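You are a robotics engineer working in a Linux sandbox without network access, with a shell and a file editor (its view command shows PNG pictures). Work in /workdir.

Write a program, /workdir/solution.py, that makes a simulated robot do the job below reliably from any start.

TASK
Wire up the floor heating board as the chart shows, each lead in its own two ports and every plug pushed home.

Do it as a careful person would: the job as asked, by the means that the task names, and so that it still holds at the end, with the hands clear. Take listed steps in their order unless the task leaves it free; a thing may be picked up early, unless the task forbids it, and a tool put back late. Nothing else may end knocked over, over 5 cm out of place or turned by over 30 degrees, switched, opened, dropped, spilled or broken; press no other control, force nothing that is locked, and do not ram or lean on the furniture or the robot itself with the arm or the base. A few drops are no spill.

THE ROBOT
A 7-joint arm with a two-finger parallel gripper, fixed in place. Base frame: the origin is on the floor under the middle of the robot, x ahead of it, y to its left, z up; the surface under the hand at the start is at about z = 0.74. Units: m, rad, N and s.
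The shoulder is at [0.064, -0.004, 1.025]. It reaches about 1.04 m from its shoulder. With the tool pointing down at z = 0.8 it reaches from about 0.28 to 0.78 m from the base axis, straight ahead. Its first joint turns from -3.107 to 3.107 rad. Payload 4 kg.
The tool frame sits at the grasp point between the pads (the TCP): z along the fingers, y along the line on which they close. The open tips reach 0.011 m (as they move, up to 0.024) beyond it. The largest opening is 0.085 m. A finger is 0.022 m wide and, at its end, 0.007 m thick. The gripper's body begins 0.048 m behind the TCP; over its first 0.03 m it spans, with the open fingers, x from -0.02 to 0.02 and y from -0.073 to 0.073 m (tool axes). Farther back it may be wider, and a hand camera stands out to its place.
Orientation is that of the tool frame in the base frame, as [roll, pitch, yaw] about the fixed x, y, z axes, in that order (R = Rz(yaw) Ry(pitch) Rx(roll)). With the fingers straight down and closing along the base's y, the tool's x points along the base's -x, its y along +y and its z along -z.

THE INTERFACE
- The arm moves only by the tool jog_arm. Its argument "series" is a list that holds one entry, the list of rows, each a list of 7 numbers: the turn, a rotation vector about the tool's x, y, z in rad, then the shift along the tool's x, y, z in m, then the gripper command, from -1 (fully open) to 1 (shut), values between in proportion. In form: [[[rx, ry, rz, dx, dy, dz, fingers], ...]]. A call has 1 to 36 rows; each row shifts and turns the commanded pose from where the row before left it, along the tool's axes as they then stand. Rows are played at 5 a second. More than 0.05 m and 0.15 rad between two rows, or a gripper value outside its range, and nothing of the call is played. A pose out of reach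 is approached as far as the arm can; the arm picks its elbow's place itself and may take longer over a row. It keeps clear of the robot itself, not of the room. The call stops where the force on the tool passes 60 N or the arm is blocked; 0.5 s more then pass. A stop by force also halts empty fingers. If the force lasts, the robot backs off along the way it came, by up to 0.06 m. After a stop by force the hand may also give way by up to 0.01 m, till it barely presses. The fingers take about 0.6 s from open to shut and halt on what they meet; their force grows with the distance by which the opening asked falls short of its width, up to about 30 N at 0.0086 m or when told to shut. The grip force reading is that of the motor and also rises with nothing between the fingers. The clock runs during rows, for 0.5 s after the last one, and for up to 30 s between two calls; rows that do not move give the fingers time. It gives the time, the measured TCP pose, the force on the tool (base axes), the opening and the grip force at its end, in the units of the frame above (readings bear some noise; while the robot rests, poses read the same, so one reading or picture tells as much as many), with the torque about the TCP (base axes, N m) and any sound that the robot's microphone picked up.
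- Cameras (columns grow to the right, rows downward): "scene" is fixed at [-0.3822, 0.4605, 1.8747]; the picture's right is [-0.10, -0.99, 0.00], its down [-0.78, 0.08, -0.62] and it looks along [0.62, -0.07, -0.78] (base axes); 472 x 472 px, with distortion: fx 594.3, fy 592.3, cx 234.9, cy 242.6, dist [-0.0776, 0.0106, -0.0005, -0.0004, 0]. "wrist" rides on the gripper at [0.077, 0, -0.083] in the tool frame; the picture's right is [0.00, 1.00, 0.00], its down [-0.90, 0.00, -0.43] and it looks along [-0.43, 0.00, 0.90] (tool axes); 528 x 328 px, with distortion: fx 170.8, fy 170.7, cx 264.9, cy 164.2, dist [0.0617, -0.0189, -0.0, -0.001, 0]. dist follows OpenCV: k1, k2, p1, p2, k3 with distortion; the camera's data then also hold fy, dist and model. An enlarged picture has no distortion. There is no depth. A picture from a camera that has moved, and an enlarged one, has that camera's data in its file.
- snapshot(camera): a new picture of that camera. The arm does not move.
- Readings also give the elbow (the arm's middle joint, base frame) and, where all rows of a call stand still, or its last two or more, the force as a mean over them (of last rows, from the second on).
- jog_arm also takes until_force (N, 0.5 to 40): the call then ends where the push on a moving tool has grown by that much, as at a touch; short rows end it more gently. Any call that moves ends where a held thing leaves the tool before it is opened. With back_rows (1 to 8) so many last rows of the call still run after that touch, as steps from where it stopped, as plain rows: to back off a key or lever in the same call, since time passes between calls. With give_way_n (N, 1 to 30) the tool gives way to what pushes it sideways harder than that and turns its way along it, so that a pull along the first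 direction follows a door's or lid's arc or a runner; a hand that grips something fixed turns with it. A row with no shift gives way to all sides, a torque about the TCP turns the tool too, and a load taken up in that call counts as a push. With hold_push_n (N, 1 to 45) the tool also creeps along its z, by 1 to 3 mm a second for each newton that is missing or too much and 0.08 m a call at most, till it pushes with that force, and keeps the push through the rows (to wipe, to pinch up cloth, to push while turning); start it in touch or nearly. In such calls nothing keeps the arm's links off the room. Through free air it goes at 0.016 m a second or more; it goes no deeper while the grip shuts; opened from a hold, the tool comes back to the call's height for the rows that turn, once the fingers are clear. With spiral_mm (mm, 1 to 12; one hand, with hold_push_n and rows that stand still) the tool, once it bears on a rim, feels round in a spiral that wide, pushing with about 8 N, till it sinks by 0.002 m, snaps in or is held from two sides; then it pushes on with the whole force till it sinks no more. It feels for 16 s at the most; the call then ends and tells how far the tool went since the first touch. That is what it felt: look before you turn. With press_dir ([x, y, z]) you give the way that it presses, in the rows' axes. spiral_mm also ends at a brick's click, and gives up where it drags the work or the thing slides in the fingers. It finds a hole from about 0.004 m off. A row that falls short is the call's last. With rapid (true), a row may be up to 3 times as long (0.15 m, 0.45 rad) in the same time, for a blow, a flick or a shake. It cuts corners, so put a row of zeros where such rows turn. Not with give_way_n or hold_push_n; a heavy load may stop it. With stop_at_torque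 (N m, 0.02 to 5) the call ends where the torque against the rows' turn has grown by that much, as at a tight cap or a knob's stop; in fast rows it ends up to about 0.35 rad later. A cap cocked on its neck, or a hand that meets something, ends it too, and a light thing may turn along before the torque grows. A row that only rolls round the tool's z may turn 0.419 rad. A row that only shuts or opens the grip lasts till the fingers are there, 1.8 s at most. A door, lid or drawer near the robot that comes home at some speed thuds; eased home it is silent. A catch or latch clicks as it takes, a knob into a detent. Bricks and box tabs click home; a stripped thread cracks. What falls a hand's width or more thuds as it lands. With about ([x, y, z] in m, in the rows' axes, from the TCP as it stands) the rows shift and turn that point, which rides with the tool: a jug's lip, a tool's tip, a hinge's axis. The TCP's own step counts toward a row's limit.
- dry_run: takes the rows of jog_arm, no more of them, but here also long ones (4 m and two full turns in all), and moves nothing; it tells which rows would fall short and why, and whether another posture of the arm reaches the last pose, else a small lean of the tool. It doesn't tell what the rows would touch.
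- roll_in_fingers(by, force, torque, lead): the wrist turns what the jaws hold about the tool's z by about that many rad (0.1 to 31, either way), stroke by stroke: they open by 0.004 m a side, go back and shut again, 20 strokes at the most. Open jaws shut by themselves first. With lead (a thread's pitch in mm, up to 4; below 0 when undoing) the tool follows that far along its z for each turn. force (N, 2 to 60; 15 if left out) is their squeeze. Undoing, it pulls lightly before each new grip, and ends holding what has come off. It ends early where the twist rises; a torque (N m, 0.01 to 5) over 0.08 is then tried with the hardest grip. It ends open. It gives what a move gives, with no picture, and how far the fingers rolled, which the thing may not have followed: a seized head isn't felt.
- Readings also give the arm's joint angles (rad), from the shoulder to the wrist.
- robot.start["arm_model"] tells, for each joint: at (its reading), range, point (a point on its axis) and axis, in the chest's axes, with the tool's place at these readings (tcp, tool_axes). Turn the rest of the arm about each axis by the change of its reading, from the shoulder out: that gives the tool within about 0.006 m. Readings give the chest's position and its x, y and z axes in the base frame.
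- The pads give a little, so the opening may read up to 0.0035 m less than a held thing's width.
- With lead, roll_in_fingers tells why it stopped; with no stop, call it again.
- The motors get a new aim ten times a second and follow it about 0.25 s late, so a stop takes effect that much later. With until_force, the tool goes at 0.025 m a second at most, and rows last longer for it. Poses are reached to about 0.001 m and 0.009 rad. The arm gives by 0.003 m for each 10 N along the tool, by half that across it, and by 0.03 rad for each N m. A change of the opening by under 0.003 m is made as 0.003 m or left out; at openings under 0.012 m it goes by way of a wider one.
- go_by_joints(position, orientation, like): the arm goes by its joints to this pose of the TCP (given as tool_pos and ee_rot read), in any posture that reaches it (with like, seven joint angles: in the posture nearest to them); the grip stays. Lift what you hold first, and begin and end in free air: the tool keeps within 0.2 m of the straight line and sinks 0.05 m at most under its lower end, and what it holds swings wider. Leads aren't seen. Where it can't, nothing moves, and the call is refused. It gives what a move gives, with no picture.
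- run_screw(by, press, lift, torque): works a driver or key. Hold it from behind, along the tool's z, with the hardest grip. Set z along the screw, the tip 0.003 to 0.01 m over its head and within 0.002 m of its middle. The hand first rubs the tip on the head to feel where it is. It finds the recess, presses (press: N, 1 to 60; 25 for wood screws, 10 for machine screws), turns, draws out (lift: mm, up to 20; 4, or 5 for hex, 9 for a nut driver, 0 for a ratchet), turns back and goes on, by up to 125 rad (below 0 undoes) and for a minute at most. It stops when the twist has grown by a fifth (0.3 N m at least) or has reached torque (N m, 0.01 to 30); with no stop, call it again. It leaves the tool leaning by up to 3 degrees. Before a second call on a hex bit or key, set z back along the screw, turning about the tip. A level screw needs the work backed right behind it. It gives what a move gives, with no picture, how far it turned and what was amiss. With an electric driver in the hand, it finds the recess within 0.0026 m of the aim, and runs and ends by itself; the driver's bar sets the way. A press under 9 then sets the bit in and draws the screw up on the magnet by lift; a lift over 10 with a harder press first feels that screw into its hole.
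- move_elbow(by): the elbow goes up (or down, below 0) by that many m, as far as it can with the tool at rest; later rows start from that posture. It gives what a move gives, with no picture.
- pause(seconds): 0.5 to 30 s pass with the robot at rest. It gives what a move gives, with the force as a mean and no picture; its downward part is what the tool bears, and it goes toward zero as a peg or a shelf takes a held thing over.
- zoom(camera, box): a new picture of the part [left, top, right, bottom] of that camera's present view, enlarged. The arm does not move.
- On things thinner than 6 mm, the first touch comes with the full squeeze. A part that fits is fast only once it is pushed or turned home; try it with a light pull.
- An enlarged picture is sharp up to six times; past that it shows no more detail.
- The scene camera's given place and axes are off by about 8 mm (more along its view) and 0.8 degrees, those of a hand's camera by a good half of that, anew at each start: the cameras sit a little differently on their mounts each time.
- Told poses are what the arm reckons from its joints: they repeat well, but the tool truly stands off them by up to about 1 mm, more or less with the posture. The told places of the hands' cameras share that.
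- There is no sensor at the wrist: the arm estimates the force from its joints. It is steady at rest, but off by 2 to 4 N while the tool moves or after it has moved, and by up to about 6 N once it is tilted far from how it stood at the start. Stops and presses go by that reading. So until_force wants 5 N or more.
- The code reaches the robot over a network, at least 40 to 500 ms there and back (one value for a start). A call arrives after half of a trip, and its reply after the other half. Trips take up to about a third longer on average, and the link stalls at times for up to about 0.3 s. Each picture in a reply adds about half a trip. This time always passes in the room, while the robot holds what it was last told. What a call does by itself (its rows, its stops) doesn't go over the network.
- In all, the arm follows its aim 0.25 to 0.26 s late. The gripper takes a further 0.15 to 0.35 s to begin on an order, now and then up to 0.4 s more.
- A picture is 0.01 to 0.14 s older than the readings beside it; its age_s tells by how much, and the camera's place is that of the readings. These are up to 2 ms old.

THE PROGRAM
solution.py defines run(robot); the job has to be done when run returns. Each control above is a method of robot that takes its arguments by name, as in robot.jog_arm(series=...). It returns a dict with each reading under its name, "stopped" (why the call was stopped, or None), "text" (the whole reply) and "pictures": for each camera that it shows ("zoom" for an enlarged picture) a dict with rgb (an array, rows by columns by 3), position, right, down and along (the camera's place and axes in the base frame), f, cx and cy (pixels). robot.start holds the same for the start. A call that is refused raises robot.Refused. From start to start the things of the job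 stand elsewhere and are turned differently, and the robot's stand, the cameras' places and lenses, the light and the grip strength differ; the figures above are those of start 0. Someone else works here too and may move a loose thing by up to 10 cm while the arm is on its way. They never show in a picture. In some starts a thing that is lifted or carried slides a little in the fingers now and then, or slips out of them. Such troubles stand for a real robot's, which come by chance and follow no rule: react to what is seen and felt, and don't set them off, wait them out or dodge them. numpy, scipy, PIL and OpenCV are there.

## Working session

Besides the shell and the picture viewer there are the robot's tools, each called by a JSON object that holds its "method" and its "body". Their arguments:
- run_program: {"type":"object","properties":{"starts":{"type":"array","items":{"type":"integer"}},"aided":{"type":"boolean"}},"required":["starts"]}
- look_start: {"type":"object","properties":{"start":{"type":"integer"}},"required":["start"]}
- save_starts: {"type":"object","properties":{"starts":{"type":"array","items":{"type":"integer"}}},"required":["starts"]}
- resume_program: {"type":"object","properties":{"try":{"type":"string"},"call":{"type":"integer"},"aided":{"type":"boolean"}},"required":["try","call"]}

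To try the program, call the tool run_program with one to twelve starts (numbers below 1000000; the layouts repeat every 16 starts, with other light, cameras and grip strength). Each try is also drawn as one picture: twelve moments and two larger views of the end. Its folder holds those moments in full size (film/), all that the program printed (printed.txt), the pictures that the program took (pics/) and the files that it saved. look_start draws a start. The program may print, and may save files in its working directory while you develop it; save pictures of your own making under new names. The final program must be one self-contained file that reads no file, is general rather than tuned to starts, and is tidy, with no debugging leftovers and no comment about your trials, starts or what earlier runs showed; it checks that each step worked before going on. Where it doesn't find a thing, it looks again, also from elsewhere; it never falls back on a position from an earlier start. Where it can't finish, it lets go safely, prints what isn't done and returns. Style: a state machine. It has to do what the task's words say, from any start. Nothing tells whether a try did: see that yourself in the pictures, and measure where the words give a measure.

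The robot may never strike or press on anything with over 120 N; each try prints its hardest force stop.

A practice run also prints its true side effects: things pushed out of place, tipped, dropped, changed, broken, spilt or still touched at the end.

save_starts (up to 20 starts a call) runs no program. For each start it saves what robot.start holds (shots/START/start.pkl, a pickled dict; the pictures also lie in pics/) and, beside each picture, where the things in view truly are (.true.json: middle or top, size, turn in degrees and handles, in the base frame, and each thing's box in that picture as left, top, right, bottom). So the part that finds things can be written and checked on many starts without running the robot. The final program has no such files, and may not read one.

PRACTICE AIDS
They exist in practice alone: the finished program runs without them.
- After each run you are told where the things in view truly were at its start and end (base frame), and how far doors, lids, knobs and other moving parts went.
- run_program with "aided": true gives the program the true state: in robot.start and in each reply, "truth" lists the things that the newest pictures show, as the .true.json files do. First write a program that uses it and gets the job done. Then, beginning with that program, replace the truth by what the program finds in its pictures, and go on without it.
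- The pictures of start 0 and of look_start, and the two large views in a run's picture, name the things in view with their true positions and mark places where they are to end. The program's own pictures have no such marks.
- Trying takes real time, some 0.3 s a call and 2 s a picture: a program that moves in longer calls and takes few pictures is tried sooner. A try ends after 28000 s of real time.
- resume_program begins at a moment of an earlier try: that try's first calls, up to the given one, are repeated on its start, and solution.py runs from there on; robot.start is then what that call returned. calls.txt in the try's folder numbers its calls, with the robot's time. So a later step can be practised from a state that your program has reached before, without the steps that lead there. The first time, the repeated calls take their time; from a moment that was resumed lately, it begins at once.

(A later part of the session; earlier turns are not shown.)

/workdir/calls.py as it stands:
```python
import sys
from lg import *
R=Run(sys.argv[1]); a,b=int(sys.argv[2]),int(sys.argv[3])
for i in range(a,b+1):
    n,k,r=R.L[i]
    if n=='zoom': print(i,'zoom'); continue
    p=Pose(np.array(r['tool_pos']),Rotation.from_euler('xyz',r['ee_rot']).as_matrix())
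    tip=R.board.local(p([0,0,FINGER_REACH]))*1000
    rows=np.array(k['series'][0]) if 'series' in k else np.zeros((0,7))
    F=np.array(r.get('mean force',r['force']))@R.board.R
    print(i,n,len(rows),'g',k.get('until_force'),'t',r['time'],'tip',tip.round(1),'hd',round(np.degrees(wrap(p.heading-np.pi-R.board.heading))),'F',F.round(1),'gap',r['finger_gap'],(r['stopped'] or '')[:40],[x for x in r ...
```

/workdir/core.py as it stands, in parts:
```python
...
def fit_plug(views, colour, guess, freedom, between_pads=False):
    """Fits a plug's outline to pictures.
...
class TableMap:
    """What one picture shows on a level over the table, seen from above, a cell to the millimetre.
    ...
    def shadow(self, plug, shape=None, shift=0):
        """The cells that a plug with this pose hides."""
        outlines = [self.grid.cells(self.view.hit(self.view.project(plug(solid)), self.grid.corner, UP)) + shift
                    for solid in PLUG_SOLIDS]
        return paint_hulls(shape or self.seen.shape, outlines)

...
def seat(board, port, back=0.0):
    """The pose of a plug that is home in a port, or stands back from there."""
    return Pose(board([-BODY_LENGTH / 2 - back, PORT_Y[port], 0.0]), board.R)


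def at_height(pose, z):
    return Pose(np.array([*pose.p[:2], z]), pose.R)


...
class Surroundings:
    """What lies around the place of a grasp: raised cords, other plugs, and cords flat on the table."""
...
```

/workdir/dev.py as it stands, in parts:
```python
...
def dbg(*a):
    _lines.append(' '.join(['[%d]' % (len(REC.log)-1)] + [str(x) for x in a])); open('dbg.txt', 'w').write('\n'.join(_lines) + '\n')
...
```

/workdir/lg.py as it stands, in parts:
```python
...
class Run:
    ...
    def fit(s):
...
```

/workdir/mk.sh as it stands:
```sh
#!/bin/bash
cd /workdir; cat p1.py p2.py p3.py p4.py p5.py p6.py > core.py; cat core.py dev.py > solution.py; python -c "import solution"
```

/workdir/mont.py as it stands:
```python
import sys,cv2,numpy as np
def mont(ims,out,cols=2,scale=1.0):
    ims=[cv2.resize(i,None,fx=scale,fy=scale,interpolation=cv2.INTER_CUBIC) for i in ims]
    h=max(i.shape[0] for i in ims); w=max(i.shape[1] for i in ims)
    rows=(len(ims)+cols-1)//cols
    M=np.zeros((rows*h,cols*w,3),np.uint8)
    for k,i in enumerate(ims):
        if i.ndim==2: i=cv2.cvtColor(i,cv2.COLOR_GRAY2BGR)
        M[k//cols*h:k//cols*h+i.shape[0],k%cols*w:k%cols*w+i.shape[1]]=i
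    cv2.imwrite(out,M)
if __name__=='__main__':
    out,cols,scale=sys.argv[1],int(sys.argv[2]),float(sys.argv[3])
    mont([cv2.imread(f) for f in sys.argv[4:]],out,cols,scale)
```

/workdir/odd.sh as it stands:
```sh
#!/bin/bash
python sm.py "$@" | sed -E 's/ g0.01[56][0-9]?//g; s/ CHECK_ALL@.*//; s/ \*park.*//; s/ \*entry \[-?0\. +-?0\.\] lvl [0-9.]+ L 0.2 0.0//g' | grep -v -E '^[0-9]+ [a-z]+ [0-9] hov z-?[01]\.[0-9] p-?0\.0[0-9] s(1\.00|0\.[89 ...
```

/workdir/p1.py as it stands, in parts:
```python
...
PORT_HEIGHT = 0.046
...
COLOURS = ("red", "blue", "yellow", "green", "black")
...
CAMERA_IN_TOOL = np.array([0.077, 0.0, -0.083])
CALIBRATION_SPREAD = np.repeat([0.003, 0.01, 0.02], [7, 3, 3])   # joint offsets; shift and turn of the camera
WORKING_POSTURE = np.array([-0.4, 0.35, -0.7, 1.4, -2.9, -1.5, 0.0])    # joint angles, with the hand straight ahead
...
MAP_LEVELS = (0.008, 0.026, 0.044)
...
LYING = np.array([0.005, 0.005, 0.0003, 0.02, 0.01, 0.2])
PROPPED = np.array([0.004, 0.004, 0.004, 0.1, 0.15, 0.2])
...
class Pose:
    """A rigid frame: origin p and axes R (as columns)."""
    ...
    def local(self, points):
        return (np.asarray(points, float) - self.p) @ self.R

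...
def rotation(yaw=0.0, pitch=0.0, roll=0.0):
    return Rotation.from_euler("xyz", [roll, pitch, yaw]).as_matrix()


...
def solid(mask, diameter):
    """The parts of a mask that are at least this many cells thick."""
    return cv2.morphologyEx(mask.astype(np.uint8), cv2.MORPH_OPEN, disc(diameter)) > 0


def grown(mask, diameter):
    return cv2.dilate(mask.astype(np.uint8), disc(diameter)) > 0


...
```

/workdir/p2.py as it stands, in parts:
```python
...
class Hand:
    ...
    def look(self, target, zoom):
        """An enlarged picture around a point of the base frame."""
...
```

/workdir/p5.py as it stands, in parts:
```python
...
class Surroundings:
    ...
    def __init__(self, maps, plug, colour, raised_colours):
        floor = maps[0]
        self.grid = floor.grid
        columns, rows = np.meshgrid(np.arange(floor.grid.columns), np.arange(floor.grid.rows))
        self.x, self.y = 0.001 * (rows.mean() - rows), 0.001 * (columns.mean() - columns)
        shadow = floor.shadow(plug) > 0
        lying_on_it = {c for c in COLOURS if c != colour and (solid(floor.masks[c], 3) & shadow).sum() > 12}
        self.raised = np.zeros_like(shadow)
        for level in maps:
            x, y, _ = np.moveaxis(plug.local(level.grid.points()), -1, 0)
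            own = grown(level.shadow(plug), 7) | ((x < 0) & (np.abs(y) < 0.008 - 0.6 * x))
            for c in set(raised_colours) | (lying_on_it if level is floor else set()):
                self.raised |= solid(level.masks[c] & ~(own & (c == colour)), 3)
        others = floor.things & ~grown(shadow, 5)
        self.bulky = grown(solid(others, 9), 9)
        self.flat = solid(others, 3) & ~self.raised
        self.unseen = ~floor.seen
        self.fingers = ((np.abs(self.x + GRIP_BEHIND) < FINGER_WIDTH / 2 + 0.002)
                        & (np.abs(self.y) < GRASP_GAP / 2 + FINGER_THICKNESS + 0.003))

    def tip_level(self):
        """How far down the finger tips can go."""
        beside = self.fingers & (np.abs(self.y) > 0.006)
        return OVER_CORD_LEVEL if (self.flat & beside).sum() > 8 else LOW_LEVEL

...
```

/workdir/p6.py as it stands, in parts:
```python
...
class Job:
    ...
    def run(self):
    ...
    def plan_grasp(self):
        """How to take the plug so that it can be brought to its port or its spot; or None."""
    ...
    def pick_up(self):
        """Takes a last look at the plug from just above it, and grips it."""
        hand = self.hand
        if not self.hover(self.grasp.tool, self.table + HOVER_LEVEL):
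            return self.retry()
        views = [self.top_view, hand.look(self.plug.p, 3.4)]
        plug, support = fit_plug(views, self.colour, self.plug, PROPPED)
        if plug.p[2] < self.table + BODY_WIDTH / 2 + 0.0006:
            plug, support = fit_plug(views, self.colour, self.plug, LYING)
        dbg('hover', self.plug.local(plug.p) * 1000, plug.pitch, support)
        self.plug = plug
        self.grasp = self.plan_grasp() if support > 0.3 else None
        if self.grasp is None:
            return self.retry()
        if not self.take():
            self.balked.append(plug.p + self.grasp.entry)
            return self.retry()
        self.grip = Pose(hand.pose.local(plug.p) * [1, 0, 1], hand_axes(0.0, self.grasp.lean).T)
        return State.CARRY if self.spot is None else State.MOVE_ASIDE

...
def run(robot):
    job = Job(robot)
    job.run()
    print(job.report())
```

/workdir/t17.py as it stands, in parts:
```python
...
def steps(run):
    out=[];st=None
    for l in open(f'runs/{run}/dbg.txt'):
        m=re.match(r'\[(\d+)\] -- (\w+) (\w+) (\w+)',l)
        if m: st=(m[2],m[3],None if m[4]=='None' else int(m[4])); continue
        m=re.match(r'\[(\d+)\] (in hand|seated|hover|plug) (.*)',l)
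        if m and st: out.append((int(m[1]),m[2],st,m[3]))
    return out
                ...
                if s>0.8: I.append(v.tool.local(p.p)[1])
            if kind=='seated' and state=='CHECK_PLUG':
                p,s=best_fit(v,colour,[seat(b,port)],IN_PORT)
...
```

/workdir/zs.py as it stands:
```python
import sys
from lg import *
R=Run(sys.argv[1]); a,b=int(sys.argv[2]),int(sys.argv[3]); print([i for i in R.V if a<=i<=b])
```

View /workdir/v/a.png

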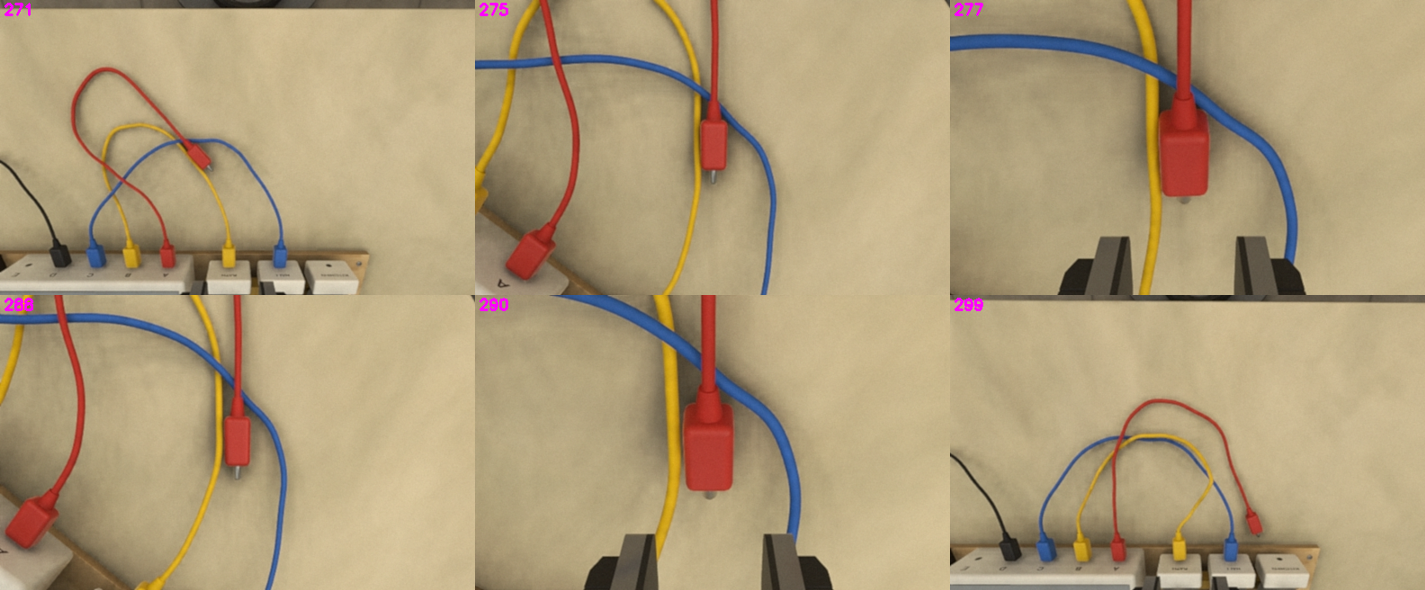

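```bash
cd /workdir; sed -i 's/^ALL={}$/ALL={}\nif __name__!="__main__": sys.argv=sys.argv[:1]/' t17.py; cat > t18.py <<'E'
import sys; A=sys.argv[1:]
from t17 import *
from multiprocessing import Pool
def one(run):
    R=Run(run); out={}
    for name,sp in (('none',[1e-6]*7),('0.003',[0.003]*7),('0.0015',[0.0015]*7),('j2 tight',[0.003,0.0007,0.003,0.003,0.003,0.003,0.003])):
        core.CALIBRATION_SPREAD=np.array(sp+[0.01]*3+[0.02]*3); R.fit(); b=R.board; Z=[]
        for n,kind,(state,colour,port),rest in steps(run):
            if n not in R.V: continue
            v=R.V[n]
            if kind=='plug':
                x=[float(t) for t in re.findall(r'-?\d+\.?\d*(?:e-?\d+)?',rest)]
                top=v; g=Pose(np.array([x[0],x[1],b.p[2]-PORT_HEIGHT+0.008]),rotation(np.radians(x[3]+90)))
                g,_=fit_plug([top],colour,g,LYING); g,_=fit_plug([top],colour,g,LYING)
            if kind=='hover':
                p,s=fit_plug([top,v],colour,g,PROPPED)
                q,s2=fit_plug([v],colour,p if p.p[2]-g.p[2]>0.0015 else g,LYING)
                Z.append((1000*(p.p[2]-g.p[2]),s,s2,*(1000*g.local(q.p)[:2])))
        out[name]=np.array(Z)
    return out
if __name__=='__main__':
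    res=Pool(2).map(one,A)
    for name in res[0]:
        Z=np.vstack([r[name] for r in res])
        print(name,len(Z),'z pct',np.percentile(Z[:,0],[2,10,50,90,98]).round(2),'s2v',np.percentile(Z[:,1],[0,2,10,50]).round(2),'s1v',np.percentile(Z[:,2],[0,2,10,50]).round(2),'dx',np.percentile(Z[:,3],[2,50,98]).round(2),'dy',np.percentile(Z[:,4],[2,50,98]).round(2))
        print('   ',[round(np.median(r[name][:,0]),1).item() for r in res])
E
time python t18.py $(cd runs; ls -d 024_* 023_*)
```

```text
none 250 z pct [-1.33 -0.75 -0.04  0.57  1.15] s2v [0.15 0.5  0.89 0.99] s1v [0.79 0.87 0.99 1.  ] dx [-0.75  0.03  0.77] dy [-0.65  0.01  0.89]
    [0.1, 0.5, -0.2, -0.5, -0.1, 0.0, 0.4, 0.3, -0.5, -0.0, 0.1, -0.2, 0.1, -0.8, -0.3, 0.1, -0.0, 0.1]
0.003 250 z pct [-0.85 -0.33  0.41  1.22  2.05] s2v [0.35 0.68 0.89 0.99] s1v [0.79 0.87 0.99 1.  ] dx [-0.4   0.28  1.27] dy [-0.65  0.08  0.59]
    [0.3, 0.5, -0.1, 0.5, 0.2, 0.8, 0.5, 1.1, -0.2, 0.9, 0.7, -0.2, 0.8, -0.2, 0.2, 0.7, -0.0, 0.3]
0.0015 250 z pct [-0.69 -0.38  0.23  0.91  1.51] s2v [0.39 0.77 0.93 0.99] s1v [0.79 0.87 0.99 1.  ] dx [-0.47  0.22  1.05] dy [-0.6   0.03  0.5 ]
    [0.3, 0.5, -0.1, 0.1, 0.0, 0.7, 0.4, 1.1, -0.2, 0.4, 0.5, -0.2, 0.5, -0.3, 0.0, 0.4, -0.1, 0.4]
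j2 tight 250 z pct [-0.81 -0.42  0.19  0.9   1.65] s2v [0.24 0.7  0.91 0.99] s1v [0.79 0.87 0.99 1.  ] dx [-0.53  0.17  1.04] dy [-0.75 -0.06  0.45]
    [0.2, 0.6, 0.1, -0.1, 0.1, 0.7, 0.4, 1.1, -0.1, 0.4, 0.5, -0.2, 0.5, -0.5, -0.0, 0.2, -0.2, 0.3]
real	2m48.373s
user	5m25.610s
sys	0m2.971s
```

```bash
cd /workdir; python - <<'E'
p=open('p1.py').read()
p=p.replace("np.repeat([0.003, 0.01, 0.02], [7, 3, 3])   #","np.repeat([0.0015, 0.01, 0.02], [7, 3, 3])  #")
open('p1.py','w').write(p)
p=open('p6.py').read()
old=p[p.index("        views = [self.top_view, hand.look(self.plug.p, 3.4)]"):p.index("        dbg('hover'")]
new='''        close = hand.look(self.plug.p, 3.4)
        plug, support = fit_plug([self.top_view, close], self.colour, self.plug, PROPPED)
        propped = support > 0.5 and plug.p[2] > self.plug.p[2] + 0.0015
        plug, support = fit_plug([close], self.colour, plug if propped else self.plug, LYING)
'''
p=p.replace(old,new).replace("self.plan_grasp() if support > 0.3 else None","self.plan_grasp() if support > 0.35 else None")
open('p6.py','w').write(p)
E
./mk.sh; cat > t19.py <<'E'
import sys; A=sys.argv[1:]
from t17 import *
from multiprocessing import Pool
def one(run):
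    R=Run(run); b=R.board; out=[]; lines=open(f'runs/{run}/dbg.txt').read().split('\n'); home=set()
    W={'red':[0,3],'blue':[1,5],'yellow':[2,4],'green':[7,8],'black':[6,9]}
    for n,kind,(state,colour,port),rest in steps(run):
        if kind=='seated' and state=='CHECK_PLUG': home.add(port)
        if kind=='plug':
            v=R.V[n]; x=[float(t) for t in re.findall(r'-?\d+\.?\d*(?:e-?\d+)?',rest)]
            g=Pose(np.array([x[0],x[1],b.p[2]-PORT_HEIGHT+0.008]),rotation(np.radians(x[3]+90)))
            maps=[TableMap(v,b,at_height(g,b.p[2]-PORT_HEIGHT+l),(0.22,0.22),[seat(b,p) for p in home]) for l in MAP_LEVELS]
            S=Surroundings(maps,g,colour,[c for c in COLOURS if set(W[c])&home])
            beside=S.fingers&(np.abs(S.y)>0.006)
            others=solid(maps[0].things&~grown(maps[0].shadow(g),5),3)
            a,c=(S.flat&beside).sum(),(others&beside).sum()
            if c>8 and a<=8:
                nxt=[l.split('] ',1)[1][:44] for l in lines if re.match(r'\[(\d+)\] (gap|in hand|\*entry)',l) and n+1<int(re.match(r'\[(\d+)',l)[1])<n+13]
                out.append(f'{run[4:]} {n} {colour} {port} any {c} '+' | '.join(re.sub(r'(gap \S+).*',r'\1',t) for t in nxt))
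    return out
if __name__=='__main__':
    for o in Pool(2).map(one,A): print('\n'.join(o)) if o else None
    R=Run('020_start606'); print(R.board.p,np.degrees(R.board.heading),R.cal.offsets*1000,R.mis*1000)
E
python t19.py $(cd runs; ls -d 024_* 023_* 016_*) | cut -c1-190
```

```text
start101 353 blue 1 any 27 *entry [-0.  5.] lvl 1.5 L 0.2 0.0 | *entry [-0.  5.] lvl 1.7 L 0.2 0.0
start101 362 blue 1 any 22 *entry [-0.  5.] lvl 1.7 L 0.2 0.0 | gap 0.016 | gap 0.016 | in hand [ 0.861  -0.7667 -0.0262] [0.0001 0.
start202 185 yellow 2 any 97 *entry [  0. -13.] lvl 1.8 L 0.2 0.0 | gap 0.016 | gap 0.016 | in hand [-0.1965  0.3495 -0.0548] [-0.001  -
start202 311 blue 1 any 89 *entry [-26.   0.] lvl 1.5 L 0.2 0.0 | gap 0.016 | gap 0.016 | in hand [-0.9019  0.1906  1.229 ] [0.001  0.
start202 428 green 8 any 41 *entry [8. 0.] lvl 2.4 L 0.2 0.0 | gap 0.016 | gap 0.0
start404 244 green 7 any 57 *entry [14. -0.] lvl 1.6 L 0.2 0.0 | gap 0.016 | gap 0.0
start404 260 green 7 any 65 *entry [17.  0.] lvl 1.5 L 0.2 0.0 | gap 0.016 | gap 0.016 | in hand [-0.9227  0.3441  0.758 ] [ 0.0003 -
start404 412 yellow 2 any 64 *entry [-49.   0.] lvl 1.6 L 0.2 0.0 | gap 0.0064 | *entry [ -2. -18.] lvl 1.5 L 0.2 0.0
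start404 423 yellow 2 any 68 *entry [  0. -19.] lvl 1.5 L 0.2 0.0 | gap 0.016 | gap 0.016 | in hand [-0.5835 -0.231   0.8966] [ 0.0002 -
start505 384 blue 1 any 43 *entry [34.  0.] lvl 1.7 L 0.2 0.0 | gap 0.016 | gap 0.016 | in hand [-9.93   -1.3307 -0.3225] [ 0.0001 -
start505 429 black 6 any 49 gap 0.0027 | *entry [0. 0.] lvl 1.5 L 0.2 0.0
start606 579 black 9 any 16 *entry [  5. -23.] lvl 3.8 L 0.2 0.0 | gap 0.0161 | gap 0.0161 | in hand [-0.0882  0.1932 -1.1104] [-0.0001 -
start606 659 yellow 2 any 128 *entry [ 0. -4.] lvl 5.0 L 0.2 0.0
start606 669 yellow 2 any 131 *entry [0. 0.] lvl 1.5 L 0.2 0.0
start606 909 yellow 2 any 86 
start606 926 yellow 2 any 89 *entry [22. -0.] lvl 2.1 L 0.2 0.0 | gap 0.0161 | gap 0.0
start606 276 blue 1 any 77 *entry [19.  0.] lvl 1.5 L 0.2 0.0 | gap 0.0161 | gap 0.0161 | in hand [-3.1738  0.823   0.3755] [-0.0006 -
start757 190 blue 5 any 47 *entry [-16.   0.] lvl 2.2 L 0.2 0.0 | gap 0.0165 | gap 0.0165 | in hand [ 9.5094 -0.0646  3.3349] [ 0.003   
start90010 271 blue 1 any 90 *entry [-31.  -0.] lvl 2.1 L 0.2 0.0 | gap 0.016 | gap 0.016 | in hand [-0.9068 -0.3948  0.0833] [ 0.0012  
start123456 306 blue 1 any 48 *entry [33.  0.] lvl 1.8 L 0.2 0.0 | gap 0.0161 | gap 0.0161 | in hand [-9.2273  0.1376 -0.6776] [ 0.001  -
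start123490 322 blue 1 any 25 *entry [-14.   0.] lvl 3.5 L 0.2 0.0 | gap 0.016 | gap 0.016 | in hand [ 0.6961 -0.249  -0.177 ] [ 0.0002 -
start123507 276 blue 1 any 13 *entry [-45.   0.] lvl 1.5 L 0.2 0.0 | gap 0.016 | gap 0.016 | in hand [-2.3709  0.7161 -0.2906] [-0.0005 -
start123541 90 blue None any 60 *entry [7. 0.] lvl 2.3 L 0.2 0.0 | gap 0.016
start123541 273 blue 1 any 84 *entry [-26.   0.] lvl 2.1 L 0.2 0.0 | gap 0.0164 | gap 0.0164 | in hand [-0.7682  1.1711  2.0491] [0.0049 0.
start123558 320 blue 1 any 10 *entry [41. -0.] lvl 1.5 L 0.2 0.0 | gap 0.0159 | gap 0.0159 | in hand [-9.2609 -0.251  -0.0191] [ 0.0001 -
start123575 250 red 3 any 97 *entry [-37.  -0.] lvl 2.5 L 0.2 0.0 | gap 0.016 | gap 0.016 | in hand [ 0.1111 -0.451  -0.0749] [ 0.0002  
start123575 275 red 0 any 83 *entry [  0. -35.] lvl 3.5 L 0.2 0.0 | gap 0.0
start123575 288 red 0 any 155 *entry [ -0. -37.] lvl 2.4 L 0.2 0.0 | gap 0.016 | gap 0.0027
start123592 225 blue 5 any 14 *entry [-14.   0.] lvl 1.5 L 0.2 0.0 | gap 0.0158 | gap 0.0158 | in hand [-0.7771 -0.5312  0.62  ] [ 0.0009 -
start123609 231 black 6 any 85 *entry [0. 7.] lvl 1.5 L 0.2 0.0 | gap 0.0159 | gap 0.0159 | in hand [-0.4059  0.8634  0.4678] [-0.0004 -
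start123609 305 blue 1 any 35 *entry [35.  0.] lvl 1.5 L 0.2 0.0 | gap 0.0159 | gap 0.0159 | in hand [-8.8972  0.7754  0.2216] [ 0.0004 -
start123643 202 red None any 158 *entry [-45.   0.] lvl 3.1 L 0.2 0.0 | gap 0.0069
start123643 215 red None any 66 *entry [ 0. 17.] lvl 2.9 L 0.2 0.0 | gap 0.0158
start123677 256 blue 1 any 72 *entry [19. -0.] lvl 2.0 L 0.2 0.0 | gap 0.016 | gap 0.016 | in hand [-6.5812  0.6657 -0.3117] [ 0.0001 -
[0.466 0.383 0.785] 45.09904566674102 [ 0.064  3.012  5.025 -1.549 -3.186 -4.381  0.045] 0.0872018026581296
```

```bash
cd /workdir; python - <<'E'
p=open('p5.py').read()
p=p.replace("self.flat = solid(others, 3) & ~self.raised","self.cords = solid(others, 3)")
p=p.replace("(self.flat & beside)","(self.cords & beside)")
open('p5.py','w').write(p)
E
./mk.sh; cat > odd2.sh <<'E'
#!/bin/bash
./odd.sh "$@" | grep -v -E '^[0-9]+ [a-z]+ [0-9] (\*entry[^h]*)?hov z-?[0-3]\.[0-9] p-?0\.[01][0-9] s(1\.00|0\.[6-9][0-9]) (\*entry[^@]*)?@[0-9]+ ih -?[0123]\.[0-9] [^@<]* SNAP P-?[0-9.]+/[0-9]+ @[0-9]+ seat -?[01]\.[0-9] s[0-9.]+$' | grep -v -E 'MOVE_ASIDE@[0-9]+( < stopped in row 4: force >)?$' | sed -E 's/\*entry [^h]* hov/hov/; s/ L 0.2 0.0//; s/( @[0-9]+ seat 0.0 s0.00)+//g' | cut -c1-230
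E
chmod +x odd2.sh
```

```text
(no output)
```

{"method": "run_program", "body": {"starts": [123456,123558,123609,123677,123575,123541]}}

```text
start 123456: the program ran to its end; ended at 684 s after 354 calls; force stops 0; side effects: none; picture: runs/025_start123456/film.png
truly, at the start (base frame, m): red lead middle [0.299, 0.287, 0.744]; red plug middle [0.366, 0.392, 0.748], turned -57.0 degrees; red plug middle [0.42, 0.291, 0.748], turned -60.0 degrees; blue lead middle [0.146, 0.467, 0.743]; blue plug middle [0.213, 0.569, 0.748], turned -60.0 degrees; blue plug middle [0.268, 0.472, 0.748], turned -60.0 degrees; yellow lead middle [0.388, 0.27, 0.743]; yellow plug middle [0.459, 0.369, 0.748], turned -63.0 degrees; yellow plug middle [0.51, 0.269, 0.748], turned -62.0 degrees; green lead middle [0.516, 0.024, 0.742]; green plug middle [0.583, 0.128, 0.748], turned -52.0 degrees; green plug middle [0.626, 0.047, 0.748], turned -52.0 degrees; black lead middle [0.527, 0.135, 0.743]; black plug middle [0.563, 0.252, 0.748], turned -44.0 degrees; black plug middle [0.643, 0.173, 0.748], turned -44.0 degrees
truly, at the end (base frame, m): red lead middle [0.321, 0.441, 0.762]; red plug middle [0.315, 0.584, 0.785], turned -44.0 degrees; red plug middle [0.462, 0.437, 0.785], turned -45.0 degrees; blue lead middle [0.378, 0.388, 0.768]; blue plug middle [0.361, 0.538, 0.785], turned -45.0 degrees; blue plug middle [0.527, 0.372, 0.785], turned -46.0 degrees; yellow lead middle [0.376, 0.374, 0.762]; yellow plug middle [0.406, 0.491, 0.785], turned -45.0 degrees; yellow plug middle [0.495, 0.404, 0.785], turned -45.0 degrees; green lead middle [0.551, 0.199, 0.763]; green plug middle [0.592, 0.307, 0.785], turned -45.0 degrees; green plug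 middle [0.659, 0.24, 0.785], turned -45.0 degrees; black lead middle [0.584, 0.186, 0.77]; black plug middle [0.56, 0.339, 0.785], turned -44.0 degrees; black plug middle [0.737, 0.162, 0.785], turned -45.0 degrees; wiring chart middle [0.68, 0.673, 0.873], turned -47.0 degrees
All ten plugs are home.

start 123558: the program ran to its end; ended at 668 s after 370 calls; force stops 0; side effects: none; picture: runs/025_start123558/film.png
truly, at the start (base frame, m): red lead middle [0.233, 0.311, 0.742]; red plug middle [0.302, 0.412, 0.748], turned -62.0 degrees; red plug middle [0.355, 0.313, 0.748], turned -62.0 degrees; blue lead middle [0.081, 0.569, 0.743]; blue plug middle [0.131, 0.68, 0.748], turned -51.0 degrees; blue plug middle [0.201, 0.593, 0.748], turned -51.0 degrees; yellow lead middle [0.331, 0.347, 0.743]; yellow plug middle [0.387, 0.456, 0.748], turned -55.0 degrees; yellow plug middle [0.452, 0.365, 0.748], turned -55.0 degrees; green lead middle [0.458, 0.135, 0.744]; green plug middle [0.483, 0.255, 0.748], turned -39.0 degrees; green plug middle [0.57, 0.185, 0.748], turned -39.0 degrees; black lead middle [0.397, 0.18, 0.743]; black plug middle [0.434, 0.296, 0.748], turned -45.0 degrees; black plug middle [0.513, 0.217, 0.748], turned -45.0 degrees
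truly, at the end (base frame, m): red lead middle [0.251, 0.51, 0.761]; red plug middle [0.244, 0.654, 0.785], turned -44.0 degrees; red plug middle [0.391, 0.507, 0.784], turned -45.0 degrees; blue lead middle [0.307, 0.459, 0.768]; blue plug middle [0.29, 0.609, 0.785], turned -45.0 degrees; blue plug middle [0.456, 0.443, 0.785], turned -46.0 degrees; yellow lead middle [0.306, 0.444, 0.762]; yellow plug middle [0.336, 0.563, 0.785], turned -45.0 degrees; yellow plug middle [0.424, 0.475, 0.785], turned -45.0 degrees; green lead middle [0.48, 0.269, 0.762]; green plug middle [0.521, 0.377, 0.785], turned -45.0 degrees; green plug middle [0.589, 0.31, 0.785], turned -45.0 degrees; black lead middle [0.513, 0.257, 0.77]; black plug middle [0.489, 0.41, 0.785], turned -45.0 degrees; black plug middle [0.666, 0.232, 0.785], turned -45.0 degrees; wiring chart middle [0.586, 0.695, 0.873], turned -41.0 degrees
All ten plugs are home.

start 123609: the program ran to its end; ended at 584 s after 352 calls; force stops 0; side effects: none; picture: runs/025_start123609/film.png
truly, at the start (base frame, m): red lead middle [0.321, 0.181, 0.743]; red plug middle [0.323, 0.299, 0.748], turned -32.0 degrees; red plug middle [0.424, 0.251, 0.748], turned -29.0 degrees; blue lead middle [0.159, 0.442, 0.743]; blue plug middle [0.156, 0.564, 0.748], turned -25.0 degrees; blue plug middle [0.257, 0.516, 0.748], turned -25.0 degrees; yellow lead middle [0.378, 0.222, 0.743]; yellow plug middle [0.421, 0.338, 0.748], turned -49.0 degrees; yellow plug middle [0.495, 0.253, 0.748], turned -44.0 degrees; green lead middle [0.474, 0.035, 0.744]; green plug middle [0.49, 0.156, 0.748], turned -33.0 degrees; green plug middle [0.581, 0.093, 0.748], turned -34.0 degrees; black lead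 middle [0.503, 0.104, 0.743]; black plug middle [0.525, 0.224, 0.748], turned -38.0 degrees; black plug middle [0.614, 0.156, 0.748], turned -38.0 degrees
truly, at the end (base frame, m): red lead middle [0.286, 0.405, 0.762]; red plug middle [0.28, 0.548, 0.785], turned -44.0 degrees; red plug middle [0.427, 0.402, 0.785], turned -45.0 degrees; blue lead middle [0.343, 0.353, 0.768]; blue plug middle [0.326, 0.503, 0.785], turned -45.0 degrees; blue plug middle [0.492, 0.337, 0.785], turned -46.0 degrees; yellow lead middle [0.342, 0.338, 0.762]; yellow plug middle [0.372, 0.457, 0.785], turned -45.0 degrees; yellow plug middle [0.459, 0.369, 0.785], turned -45.0 degrees; green lead middle [0.515, 0.164, 0.762]; green plug middle [0.557, 0.271, 0.785], turned -45.0 degrees; green plug middle [0.624, 0.204, 0.785], turned -45.0 degrees; black lead middle [0.549, 0.151, 0.77]; black plug middle [0.524, 0.304, 0.785], turned -45.0 degrees; black plug middle [0.702, 0.126, 0.785], turned -45.0 degrees
All ten plugs are home.

start 123677: the program ran to its end; ended at 620 s after 355 calls; force stops 0; side effects: none; picture: runs/025_start123677/film.png
truly, at the start (base frame, m): red lead middle [0.251, 0.39, 0.743]; red plug middle [0.236, 0.511, 0.748], turned -20.0 degrees; red plug middle [0.341, 0.473, 0.748], turned -20.0 degrees; blue lead middle [0.117, 0.536, 0.743]; blue plug middle [0.11, 0.658, 0.748], turned -24.0 degrees; blue plug middle [0.213, 0.613, 0.748], turned -24.0 degrees; yellow lead middle [0.352, 0.307, 0.743]; yellow plug middle [0.371, 0.427, 0.748], turned -37.0 degrees; yellow plug middle [0.461, 0.361, 0.748], turned -37.0 degrees; green lead middle [0.622, 0.079, 0.743]; green plug middle [0.648, 0.199, 0.748],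 turned -40.0 degrees; green plug middle [0.735, 0.127, 0.748], turned -40.0 degrees; black lead middle [0.321, 0.202, 0.74]; black plug middle [0.342, 0.323, 0.749], turned -38.0 degrees; black plug middle [0.431, 0.254, 0.748], turned -38.0 degrees
truly, at the end (base frame, m): red lead middle [0.25, 0.512, 0.762]; red plug middle [0.244, 0.654, 0.785], turned -44.0 degrees; red plug middle [0.391, 0.508, 0.785], turned -45.0 degrees; blue lead middle [0.307, 0.459, 0.768]; blue plug middle [0.29, 0.608, 0.785], turned -45.0 degrees; blue plug middle [0.456, 0.443, 0.785], turned -46.0 degrees; yellow lead middle [0.306, 0.444, 0.762]; yellow plug middle [0.336, 0.563, 0.785], turned -45.0 degrees; yellow plug middle [0.424, 0.475, 0.785], turned -45.0 degrees; green lead middle [0.48, 0.269, 0.763]; green plug middle [0.521, 0.377, 0.785], turned -45.0 degrees; green plug middle [0.589, 0.31, 0.785], turned -45.0 degrees; black lead middle [0.516, 0.259, 0.762]; black plug middle [0.489, 0.41, 0.785], turned -45.0 degrees; black plug middle [0.666, 0.232, 0.785], turned -45.0 degrees; wiring chart middle [0.604, 0.711, 0.873], turned -58.0 degrees
All ten plugs are home.

start 123575: the program ran to its end; ended at 603 s after 360 calls; force stops 0; side effects: none; picture: runs/025_start123575/film.png
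truly, at the start (base frame, m): red lead middle [0.395, 0.212, 0.743]; red plug middle [0.437, 0.329, 0.748], turned -48.0 degrees; red plug middle [0.511, 0.243, 0.748], turned -44.0 degrees; blue lead middle [0.258, 0.302, 0.743]; blue plug middle [0.286, 0.421, 0.748], turned -41.0 degrees; blue plug middle [0.371, 0.348, 0.748], turned -41.0 degrees; yellow lead middle [0.447, 0.137, 0.746]; yellow plug middle [0.466, 0.258, 0.748], turned -35.0 degrees; yellow plug middle [0.552, 0.193, 0.748], turned -32.0 degrees; green lead middle [0.74, -0.123, 0.743]; green plug middle [0.709, -0.005, 0.748], turned -13.0 degrees; green plug middle [0.818, -0.029, 0.748], turned -13.0 degrees; black lead middle [0.516, 0.062, 0.743]; black plug middle [0.589, 0.155, 0.748], turned -67.0 degrees; black plug middle [0.64, 0.06, 0.748], turned -65.0 degrees
truly, at the end (base frame, m): red lead middle [0.356, 0.334, 0.766]; red plug middle [0.35, 0.478, 0.785], turned -45.0 degrees; red plug middle [0.498, 0.331, 0.785], turned -45.0 degrees; blue lead middle [0.412, 0.284, 0.766]; blue plug middle [0.397, 0.432, 0.785], turned -44.0 degrees; blue plug middle [0.562, 0.266, 0.785], turned -46.0 degrees; yellow lead middle [0.425, 0.263, 0.758]; yellow plug middle [0.442, 0.386, 0.785], turned -45.0 degrees; yellow plug middle [0.53, 0.298, 0.785], turned -45.0 degrees; green lead middle [0.586, 0.092, 0.763]; green plug middle [0.627, 0.201, 0.785], turned -45.0 degrees; green plug middle [0.695, 0.133, 0.785], turned -45.0 degrees; black lead middle [0.622, 0.082, 0.762]; black plug middle [0.595, 0.233, 0.785], turned -45.0 degrees; black plug middle [0.773, 0.056, 0.785], turned -45.0 degrees; wiring chart middle [0.725, 0.532, 0.873], turned -49.0 degrees
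All ten plugs are home.

start 123541: the program ran to its end; ended at 657 s after 356 calls; force stops 0; side effects: none; picture: runs/025_start123541/film.png
truly, at the start (base frame, m): red lead middle [0.395, 0.179, 0.744]; red plug middle [0.454, 0.29, 0.748], turned -51.0 degrees; red plug middle [0.513, 0.194, 0.748], turned -54.0 degrees; blue lead middle [0.29, 0.233, 0.743]; blue plug middle [0.294, 0.355, 0.748], turned -29.0 degrees; blue plug middle [0.392, 0.3, 0.748], turned -31.0 degrees; yellow lead middle [0.456, 0.131, 0.743]; yellow plug middle [0.479, 0.252, 0.748], turned -39.0 degrees; yellow plug middle [0.566, 0.182, 0.748], turned -39.0 degrees; green lead middle [0.658, -0.132, 0.743]; green plug middle [0.653, -0.01, 0.748], turned -25.0 degrees; green plug middle [0.755, -0.057, 0.748], turned -25.0 degrees; black lead middle [0.539, -0.01, 0.743]; black plug middle [0.537, 0.112, 0.748], turned -27.0 degrees; black plug middle [0.637, 0.062, 0.748], turned -27.0 degrees
truly, at the end (base frame, m): red lead middle [0.355, 0.336, 0.762]; red plug middle [0.35, 0.478, 0.785], turned -45.0 degrees; red plug middle [0.497, 0.331, 0.785], turned -45.0 degrees; blue lead middle [0.412, 0.283, 0.768]; blue plug middle [0.396, 0.432, 0.785], turned -45.0 degrees; blue plug middle [0.562, 0.266, 0.785], turned -45.0 degrees; yellow lead middle [0.411, 0.269, 0.762]; yellow plug middle [0.442, 0.386, 0.785], turned -45.0 degrees; yellow plug middle [0.53, 0.298, 0.785], turned -45.0 degrees; green lead middle [0.586, 0.093, 0.763]; green plug middle [0.628, 0.201, 0.785], turned -45.0 degrees; green plug middle [0.695, 0.134, 0.785], turned -45.0 degrees; black lead middle [0.621, 0.081, 0.763]; black plug middle [0.594, 0.232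, 0.785], turned -45.0 degrees; black plug middle [0.773, 0.056, 0.785], turned -45.0 degrees
All ten plugs are home.
```

```bash
cd /workdir; ./odd2.sh $(cd runs; ls -d 025_*); python sm.py $(cd runs; ls -d 025_*) | grep 'lvl 5.0' | sed -E 's/\*entry [^h]* hov/hov/; s/ L 0.2 0.0//' | cut -c1-150; sed -n '/^\[30[0-9]\] -- INSPECT blue 1/,/SET_DOWN/p' runs/025_start123609/dbg.txt | cut -c1-160; python zs.py 025_start123609 300 325
```

```text
== 025_start123456
307 blue 1 hov z0.3 p-0.00 s0.85 *entry [30.  0.] lvl 5.0 @317 ih -11.1 0.2 -0.3 p-0.02 s1.00 h 0.2 -0.5 SET_DOWN@317 *spot [-0.055  0.235] [-0.11  0.22] < stopped in row 8: force >
== 025_start123541
255 blue 5 hov z0.3 p-0.01 s1.00 *entry [-14.  -0.] lvl 1.6 @265 ih 6.2 -0.6 1.5 p0.02 s1.00 h 0.2 -0.3 SET_DOWN@265 *spot [-0.038 -0.001] [-0.11  0.  ]
== 025_start123558
322 blue 1 hov z0.3 p-0.01 s0.83 *entry [44. -0.] lvl 1.9 @332 ih -7.2 0.3 -0.5 p-0.02 s1.00 h 0.4 -0.0 SET_DOWN@332 *spot [-0.051  0.235] [-0.11  0.22]
== 025_start123575
207 red 0 hov z0.1 p0.00 s0.99 *entry [  0. -35.] lvl 5.0 g0.0
== 025_start123609
303 blue 1 hov z0.2 p-0.01 s0.82 *entry [36.  0.] lvl 5.0 @313 ih -7.0 0.7 -0.6 p-0.03 s1.00 h 0.2 -0.5 SET_DOWN@313 *spot [-0.051  0.236] [-0.11  0.22] < stopped in row 8: force >
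== 025_start123677
255 blue 1 hov z-0.2 p-0.00 s0.79 *entry [19. -0.] lvl 5.0 @265 ih -5.8 0.2 0.1 p-0.03 s1.00 h -0.2 -0.4 SET_DOWN@265 *spot [-0.05   0.235] [-0.11  0.22] < stopped in row 8: force >
307 blue 1 hov z0.3 p-0.00 s0.85 *entry [30.  0.] lvl 5.0 @317 ih -11.1 0.2 -0.3 p-0.02 s1.00 h 0.2 -0.5 SET_DOWN@317 *spot [-0.055  0.235] [-0.11  0.
88 red 3 hov z0.1 p0.01 s1.00 *entry [0. 0.] lvl 5.0 @98 ih -0.1 -0.0 0.5 p-0.02 s1.00 h 0.3 -0.4 P2.6/17 SNAP P-1.3/14 @109 seat 0.4 s1.00 *park [-0.
63 red 0 hov z0.3 p-0.00 s1.00 *entry [0. 0.] lvl 5.0 @73 ih -0.4 -0.0 0.4 p-0.01 s1.00 h 0.3 -0.1 P3.7/20 SNAP P-0.2/17 @85 seat 0.5 s1.00
322 blue 1 hov z0.3 p-0.01 s0.83 *entry [44. -0.] lvl 1.9 @332 ih -7.2 0.3 -0.5 p-0.02 s1.00 h 0.4 -0.0 SET_DOWN@332 *spot [-0.051  0.235] [-0.11  0.2
181 red 3 hov z0.2 p-0.01 s1.00 *entry [-36.  -0.] lvl 5.0 @191 ih 0.3 -1.0 0.2 p-0.00 s1.00 h -0.1 -0.1 P3.1/18 SNAP P-0.7/17 @203 seat 0.3 s0.99
207 red 0 hov z0.1 p0.00 s0.99 *entry [  0. -35.] lvl 5.0 g0.0
220 red 0 hov z0.2 p-0.00 s1.00 *entry [-56.   7.] lvl 5.0 @230 ih 0.2 -1.0 0.5 p0.00 s1.00 h 0.2 -0.4 P4.2/16 SNAP P-0.1/16 @241 seat 0.3 s0.99 *park
229 black 6 hov z-0.0 p-0.00 s1.00 *entry [-32.  -0.] lvl 5.0 @239 ih -1.0 0.5 0.4 p-0.00 s1.00 h 0.0 -0.5 P4.0/13 SNAP P-0.1/12 @250 seat 0.4 s0.96
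254 black 9 hov z-0.1 p-0.00 s0.98 *entry [18.  0.] lvl 5.0 @264 ih -0.0 0.8 0.7 p-0.00 s1.00 h 0.1 -0.7 P3.9/21 SNAP P-0.2/17 @276 seat 0.6 s0.97
303 blue 1 hov z0.2 p-0.01 s0.82 *entry [36.  0.] lvl 5.0 @313 ih -7.0 0.7 -0.6 p-0.03 s1.00 h 0.2 -0.5 SET_DOWN@313 *spot [-0.051  0.236] [-0.11  0.2
255 blue 1 hov z-0.2 p-0.00 s0.79 *entry [19. -0.] lvl 5.0 @265 ih -5.8 0.2 0.1 p-0.03 s1.00 h -0.2 -0.4 SET_DOWN@265 *spot [-0.05   0.235] [-0.11  0.
[303] -- INSPECT blue 1 t 503.3
[305] plug [0.2235 0.4673 0.7479] 18.127876520151048
[305] *entry [36.  0.] lvl 5.0 L 0.2 0.0
[305] -- PICK_UP blue 1 t 506.3
[307] hover [0.2415 0.209  0.2376] -0.005295747601547566 0.8200000000000001
[307] *entry [36.  0.] lvl 5.0 L 0.2 0.0
[310] gap 0.0159 [ 0.0752  0.4187 -0.1927]
[310] -- CARRY blue 1 t 516.1
[312] gap 0.0159 F [-1.38 -1.27  1.2 ] [ 0.3597  0.2373 -0.3826] [0.667, 0.857, -0.789, 1.716, -2.155, -0.799, -1.147]
[312] -- AIM blue 1 t 526.4
[313] in hand [-6.9769  0.6794 -0.6241] [ 0.0009 -0.0299 -0.0011] 1.0 hole [ 0.      0.1862 -0.5141]
[313] -- SET_DOWN blue 1 t 526.4
[301, 303, 305, 307, 313, 319, 321, 323]
```

```bash
cd /workdir; python lg.py 025_start123609 3 0.8 303 305 307 313 319 323; python calls.py 025_start123609 308 317 | cut -c1-150
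```

```text
308 jog_arm 3 g None t 510.1 tip [-100.2  312.1   15.8] hd 64 F [-1.2 -0.5  0.1] gap 0.0259  []
309 jog_arm 12 g 11 t 514.7 tip [-115.1  280.   -38.4] hd 64 F [-1.   0.8  0.2] gap 0.0259  []
310 jog_arm 2 g None t 516.1 tip [-115.2  280.   -38.3] hd 64 F [-0.9  0.4  0.3] gap 0.0159  []
311 jog_arm 8 g 12 t 521.0 tip [-99.4 311.7  25.4] hd 64 F [-1.1 -0.  -1.1] gap 0.0159  []
312 jog_arm 13 g 12 t 526.4 tip [-48.1 235.7  -1.1] hd 0 F [-1.9  0.1  1.2] gap 0.0159  []
313 zoom
314 jog_arm 8 g 12 t 531.0 tip [-107.2  219.2   25.5] hd 0 F [0.1 0.1 1.2] gap 0.0159  []
315 jog_arm 8 g 8 t 534.6 tip [-106.7  219.6  -38.3] hd 0 F [-0.9 -0.5  2.1] gap 0.0159 stopped in row 8: the force on the tool  []
316 jog_arm 1 g None t 535.8 tip [-106.7  219.6  -38.4] hd 0 F [-0.6 -0.3  1.6] gap 0.0259  []
317 jog_arm 5 g None t 537.4 tip [-106.7  219.6  102.1] hd 0 F [-1.1 -0.9  0.2] gap 0.0259  []
```

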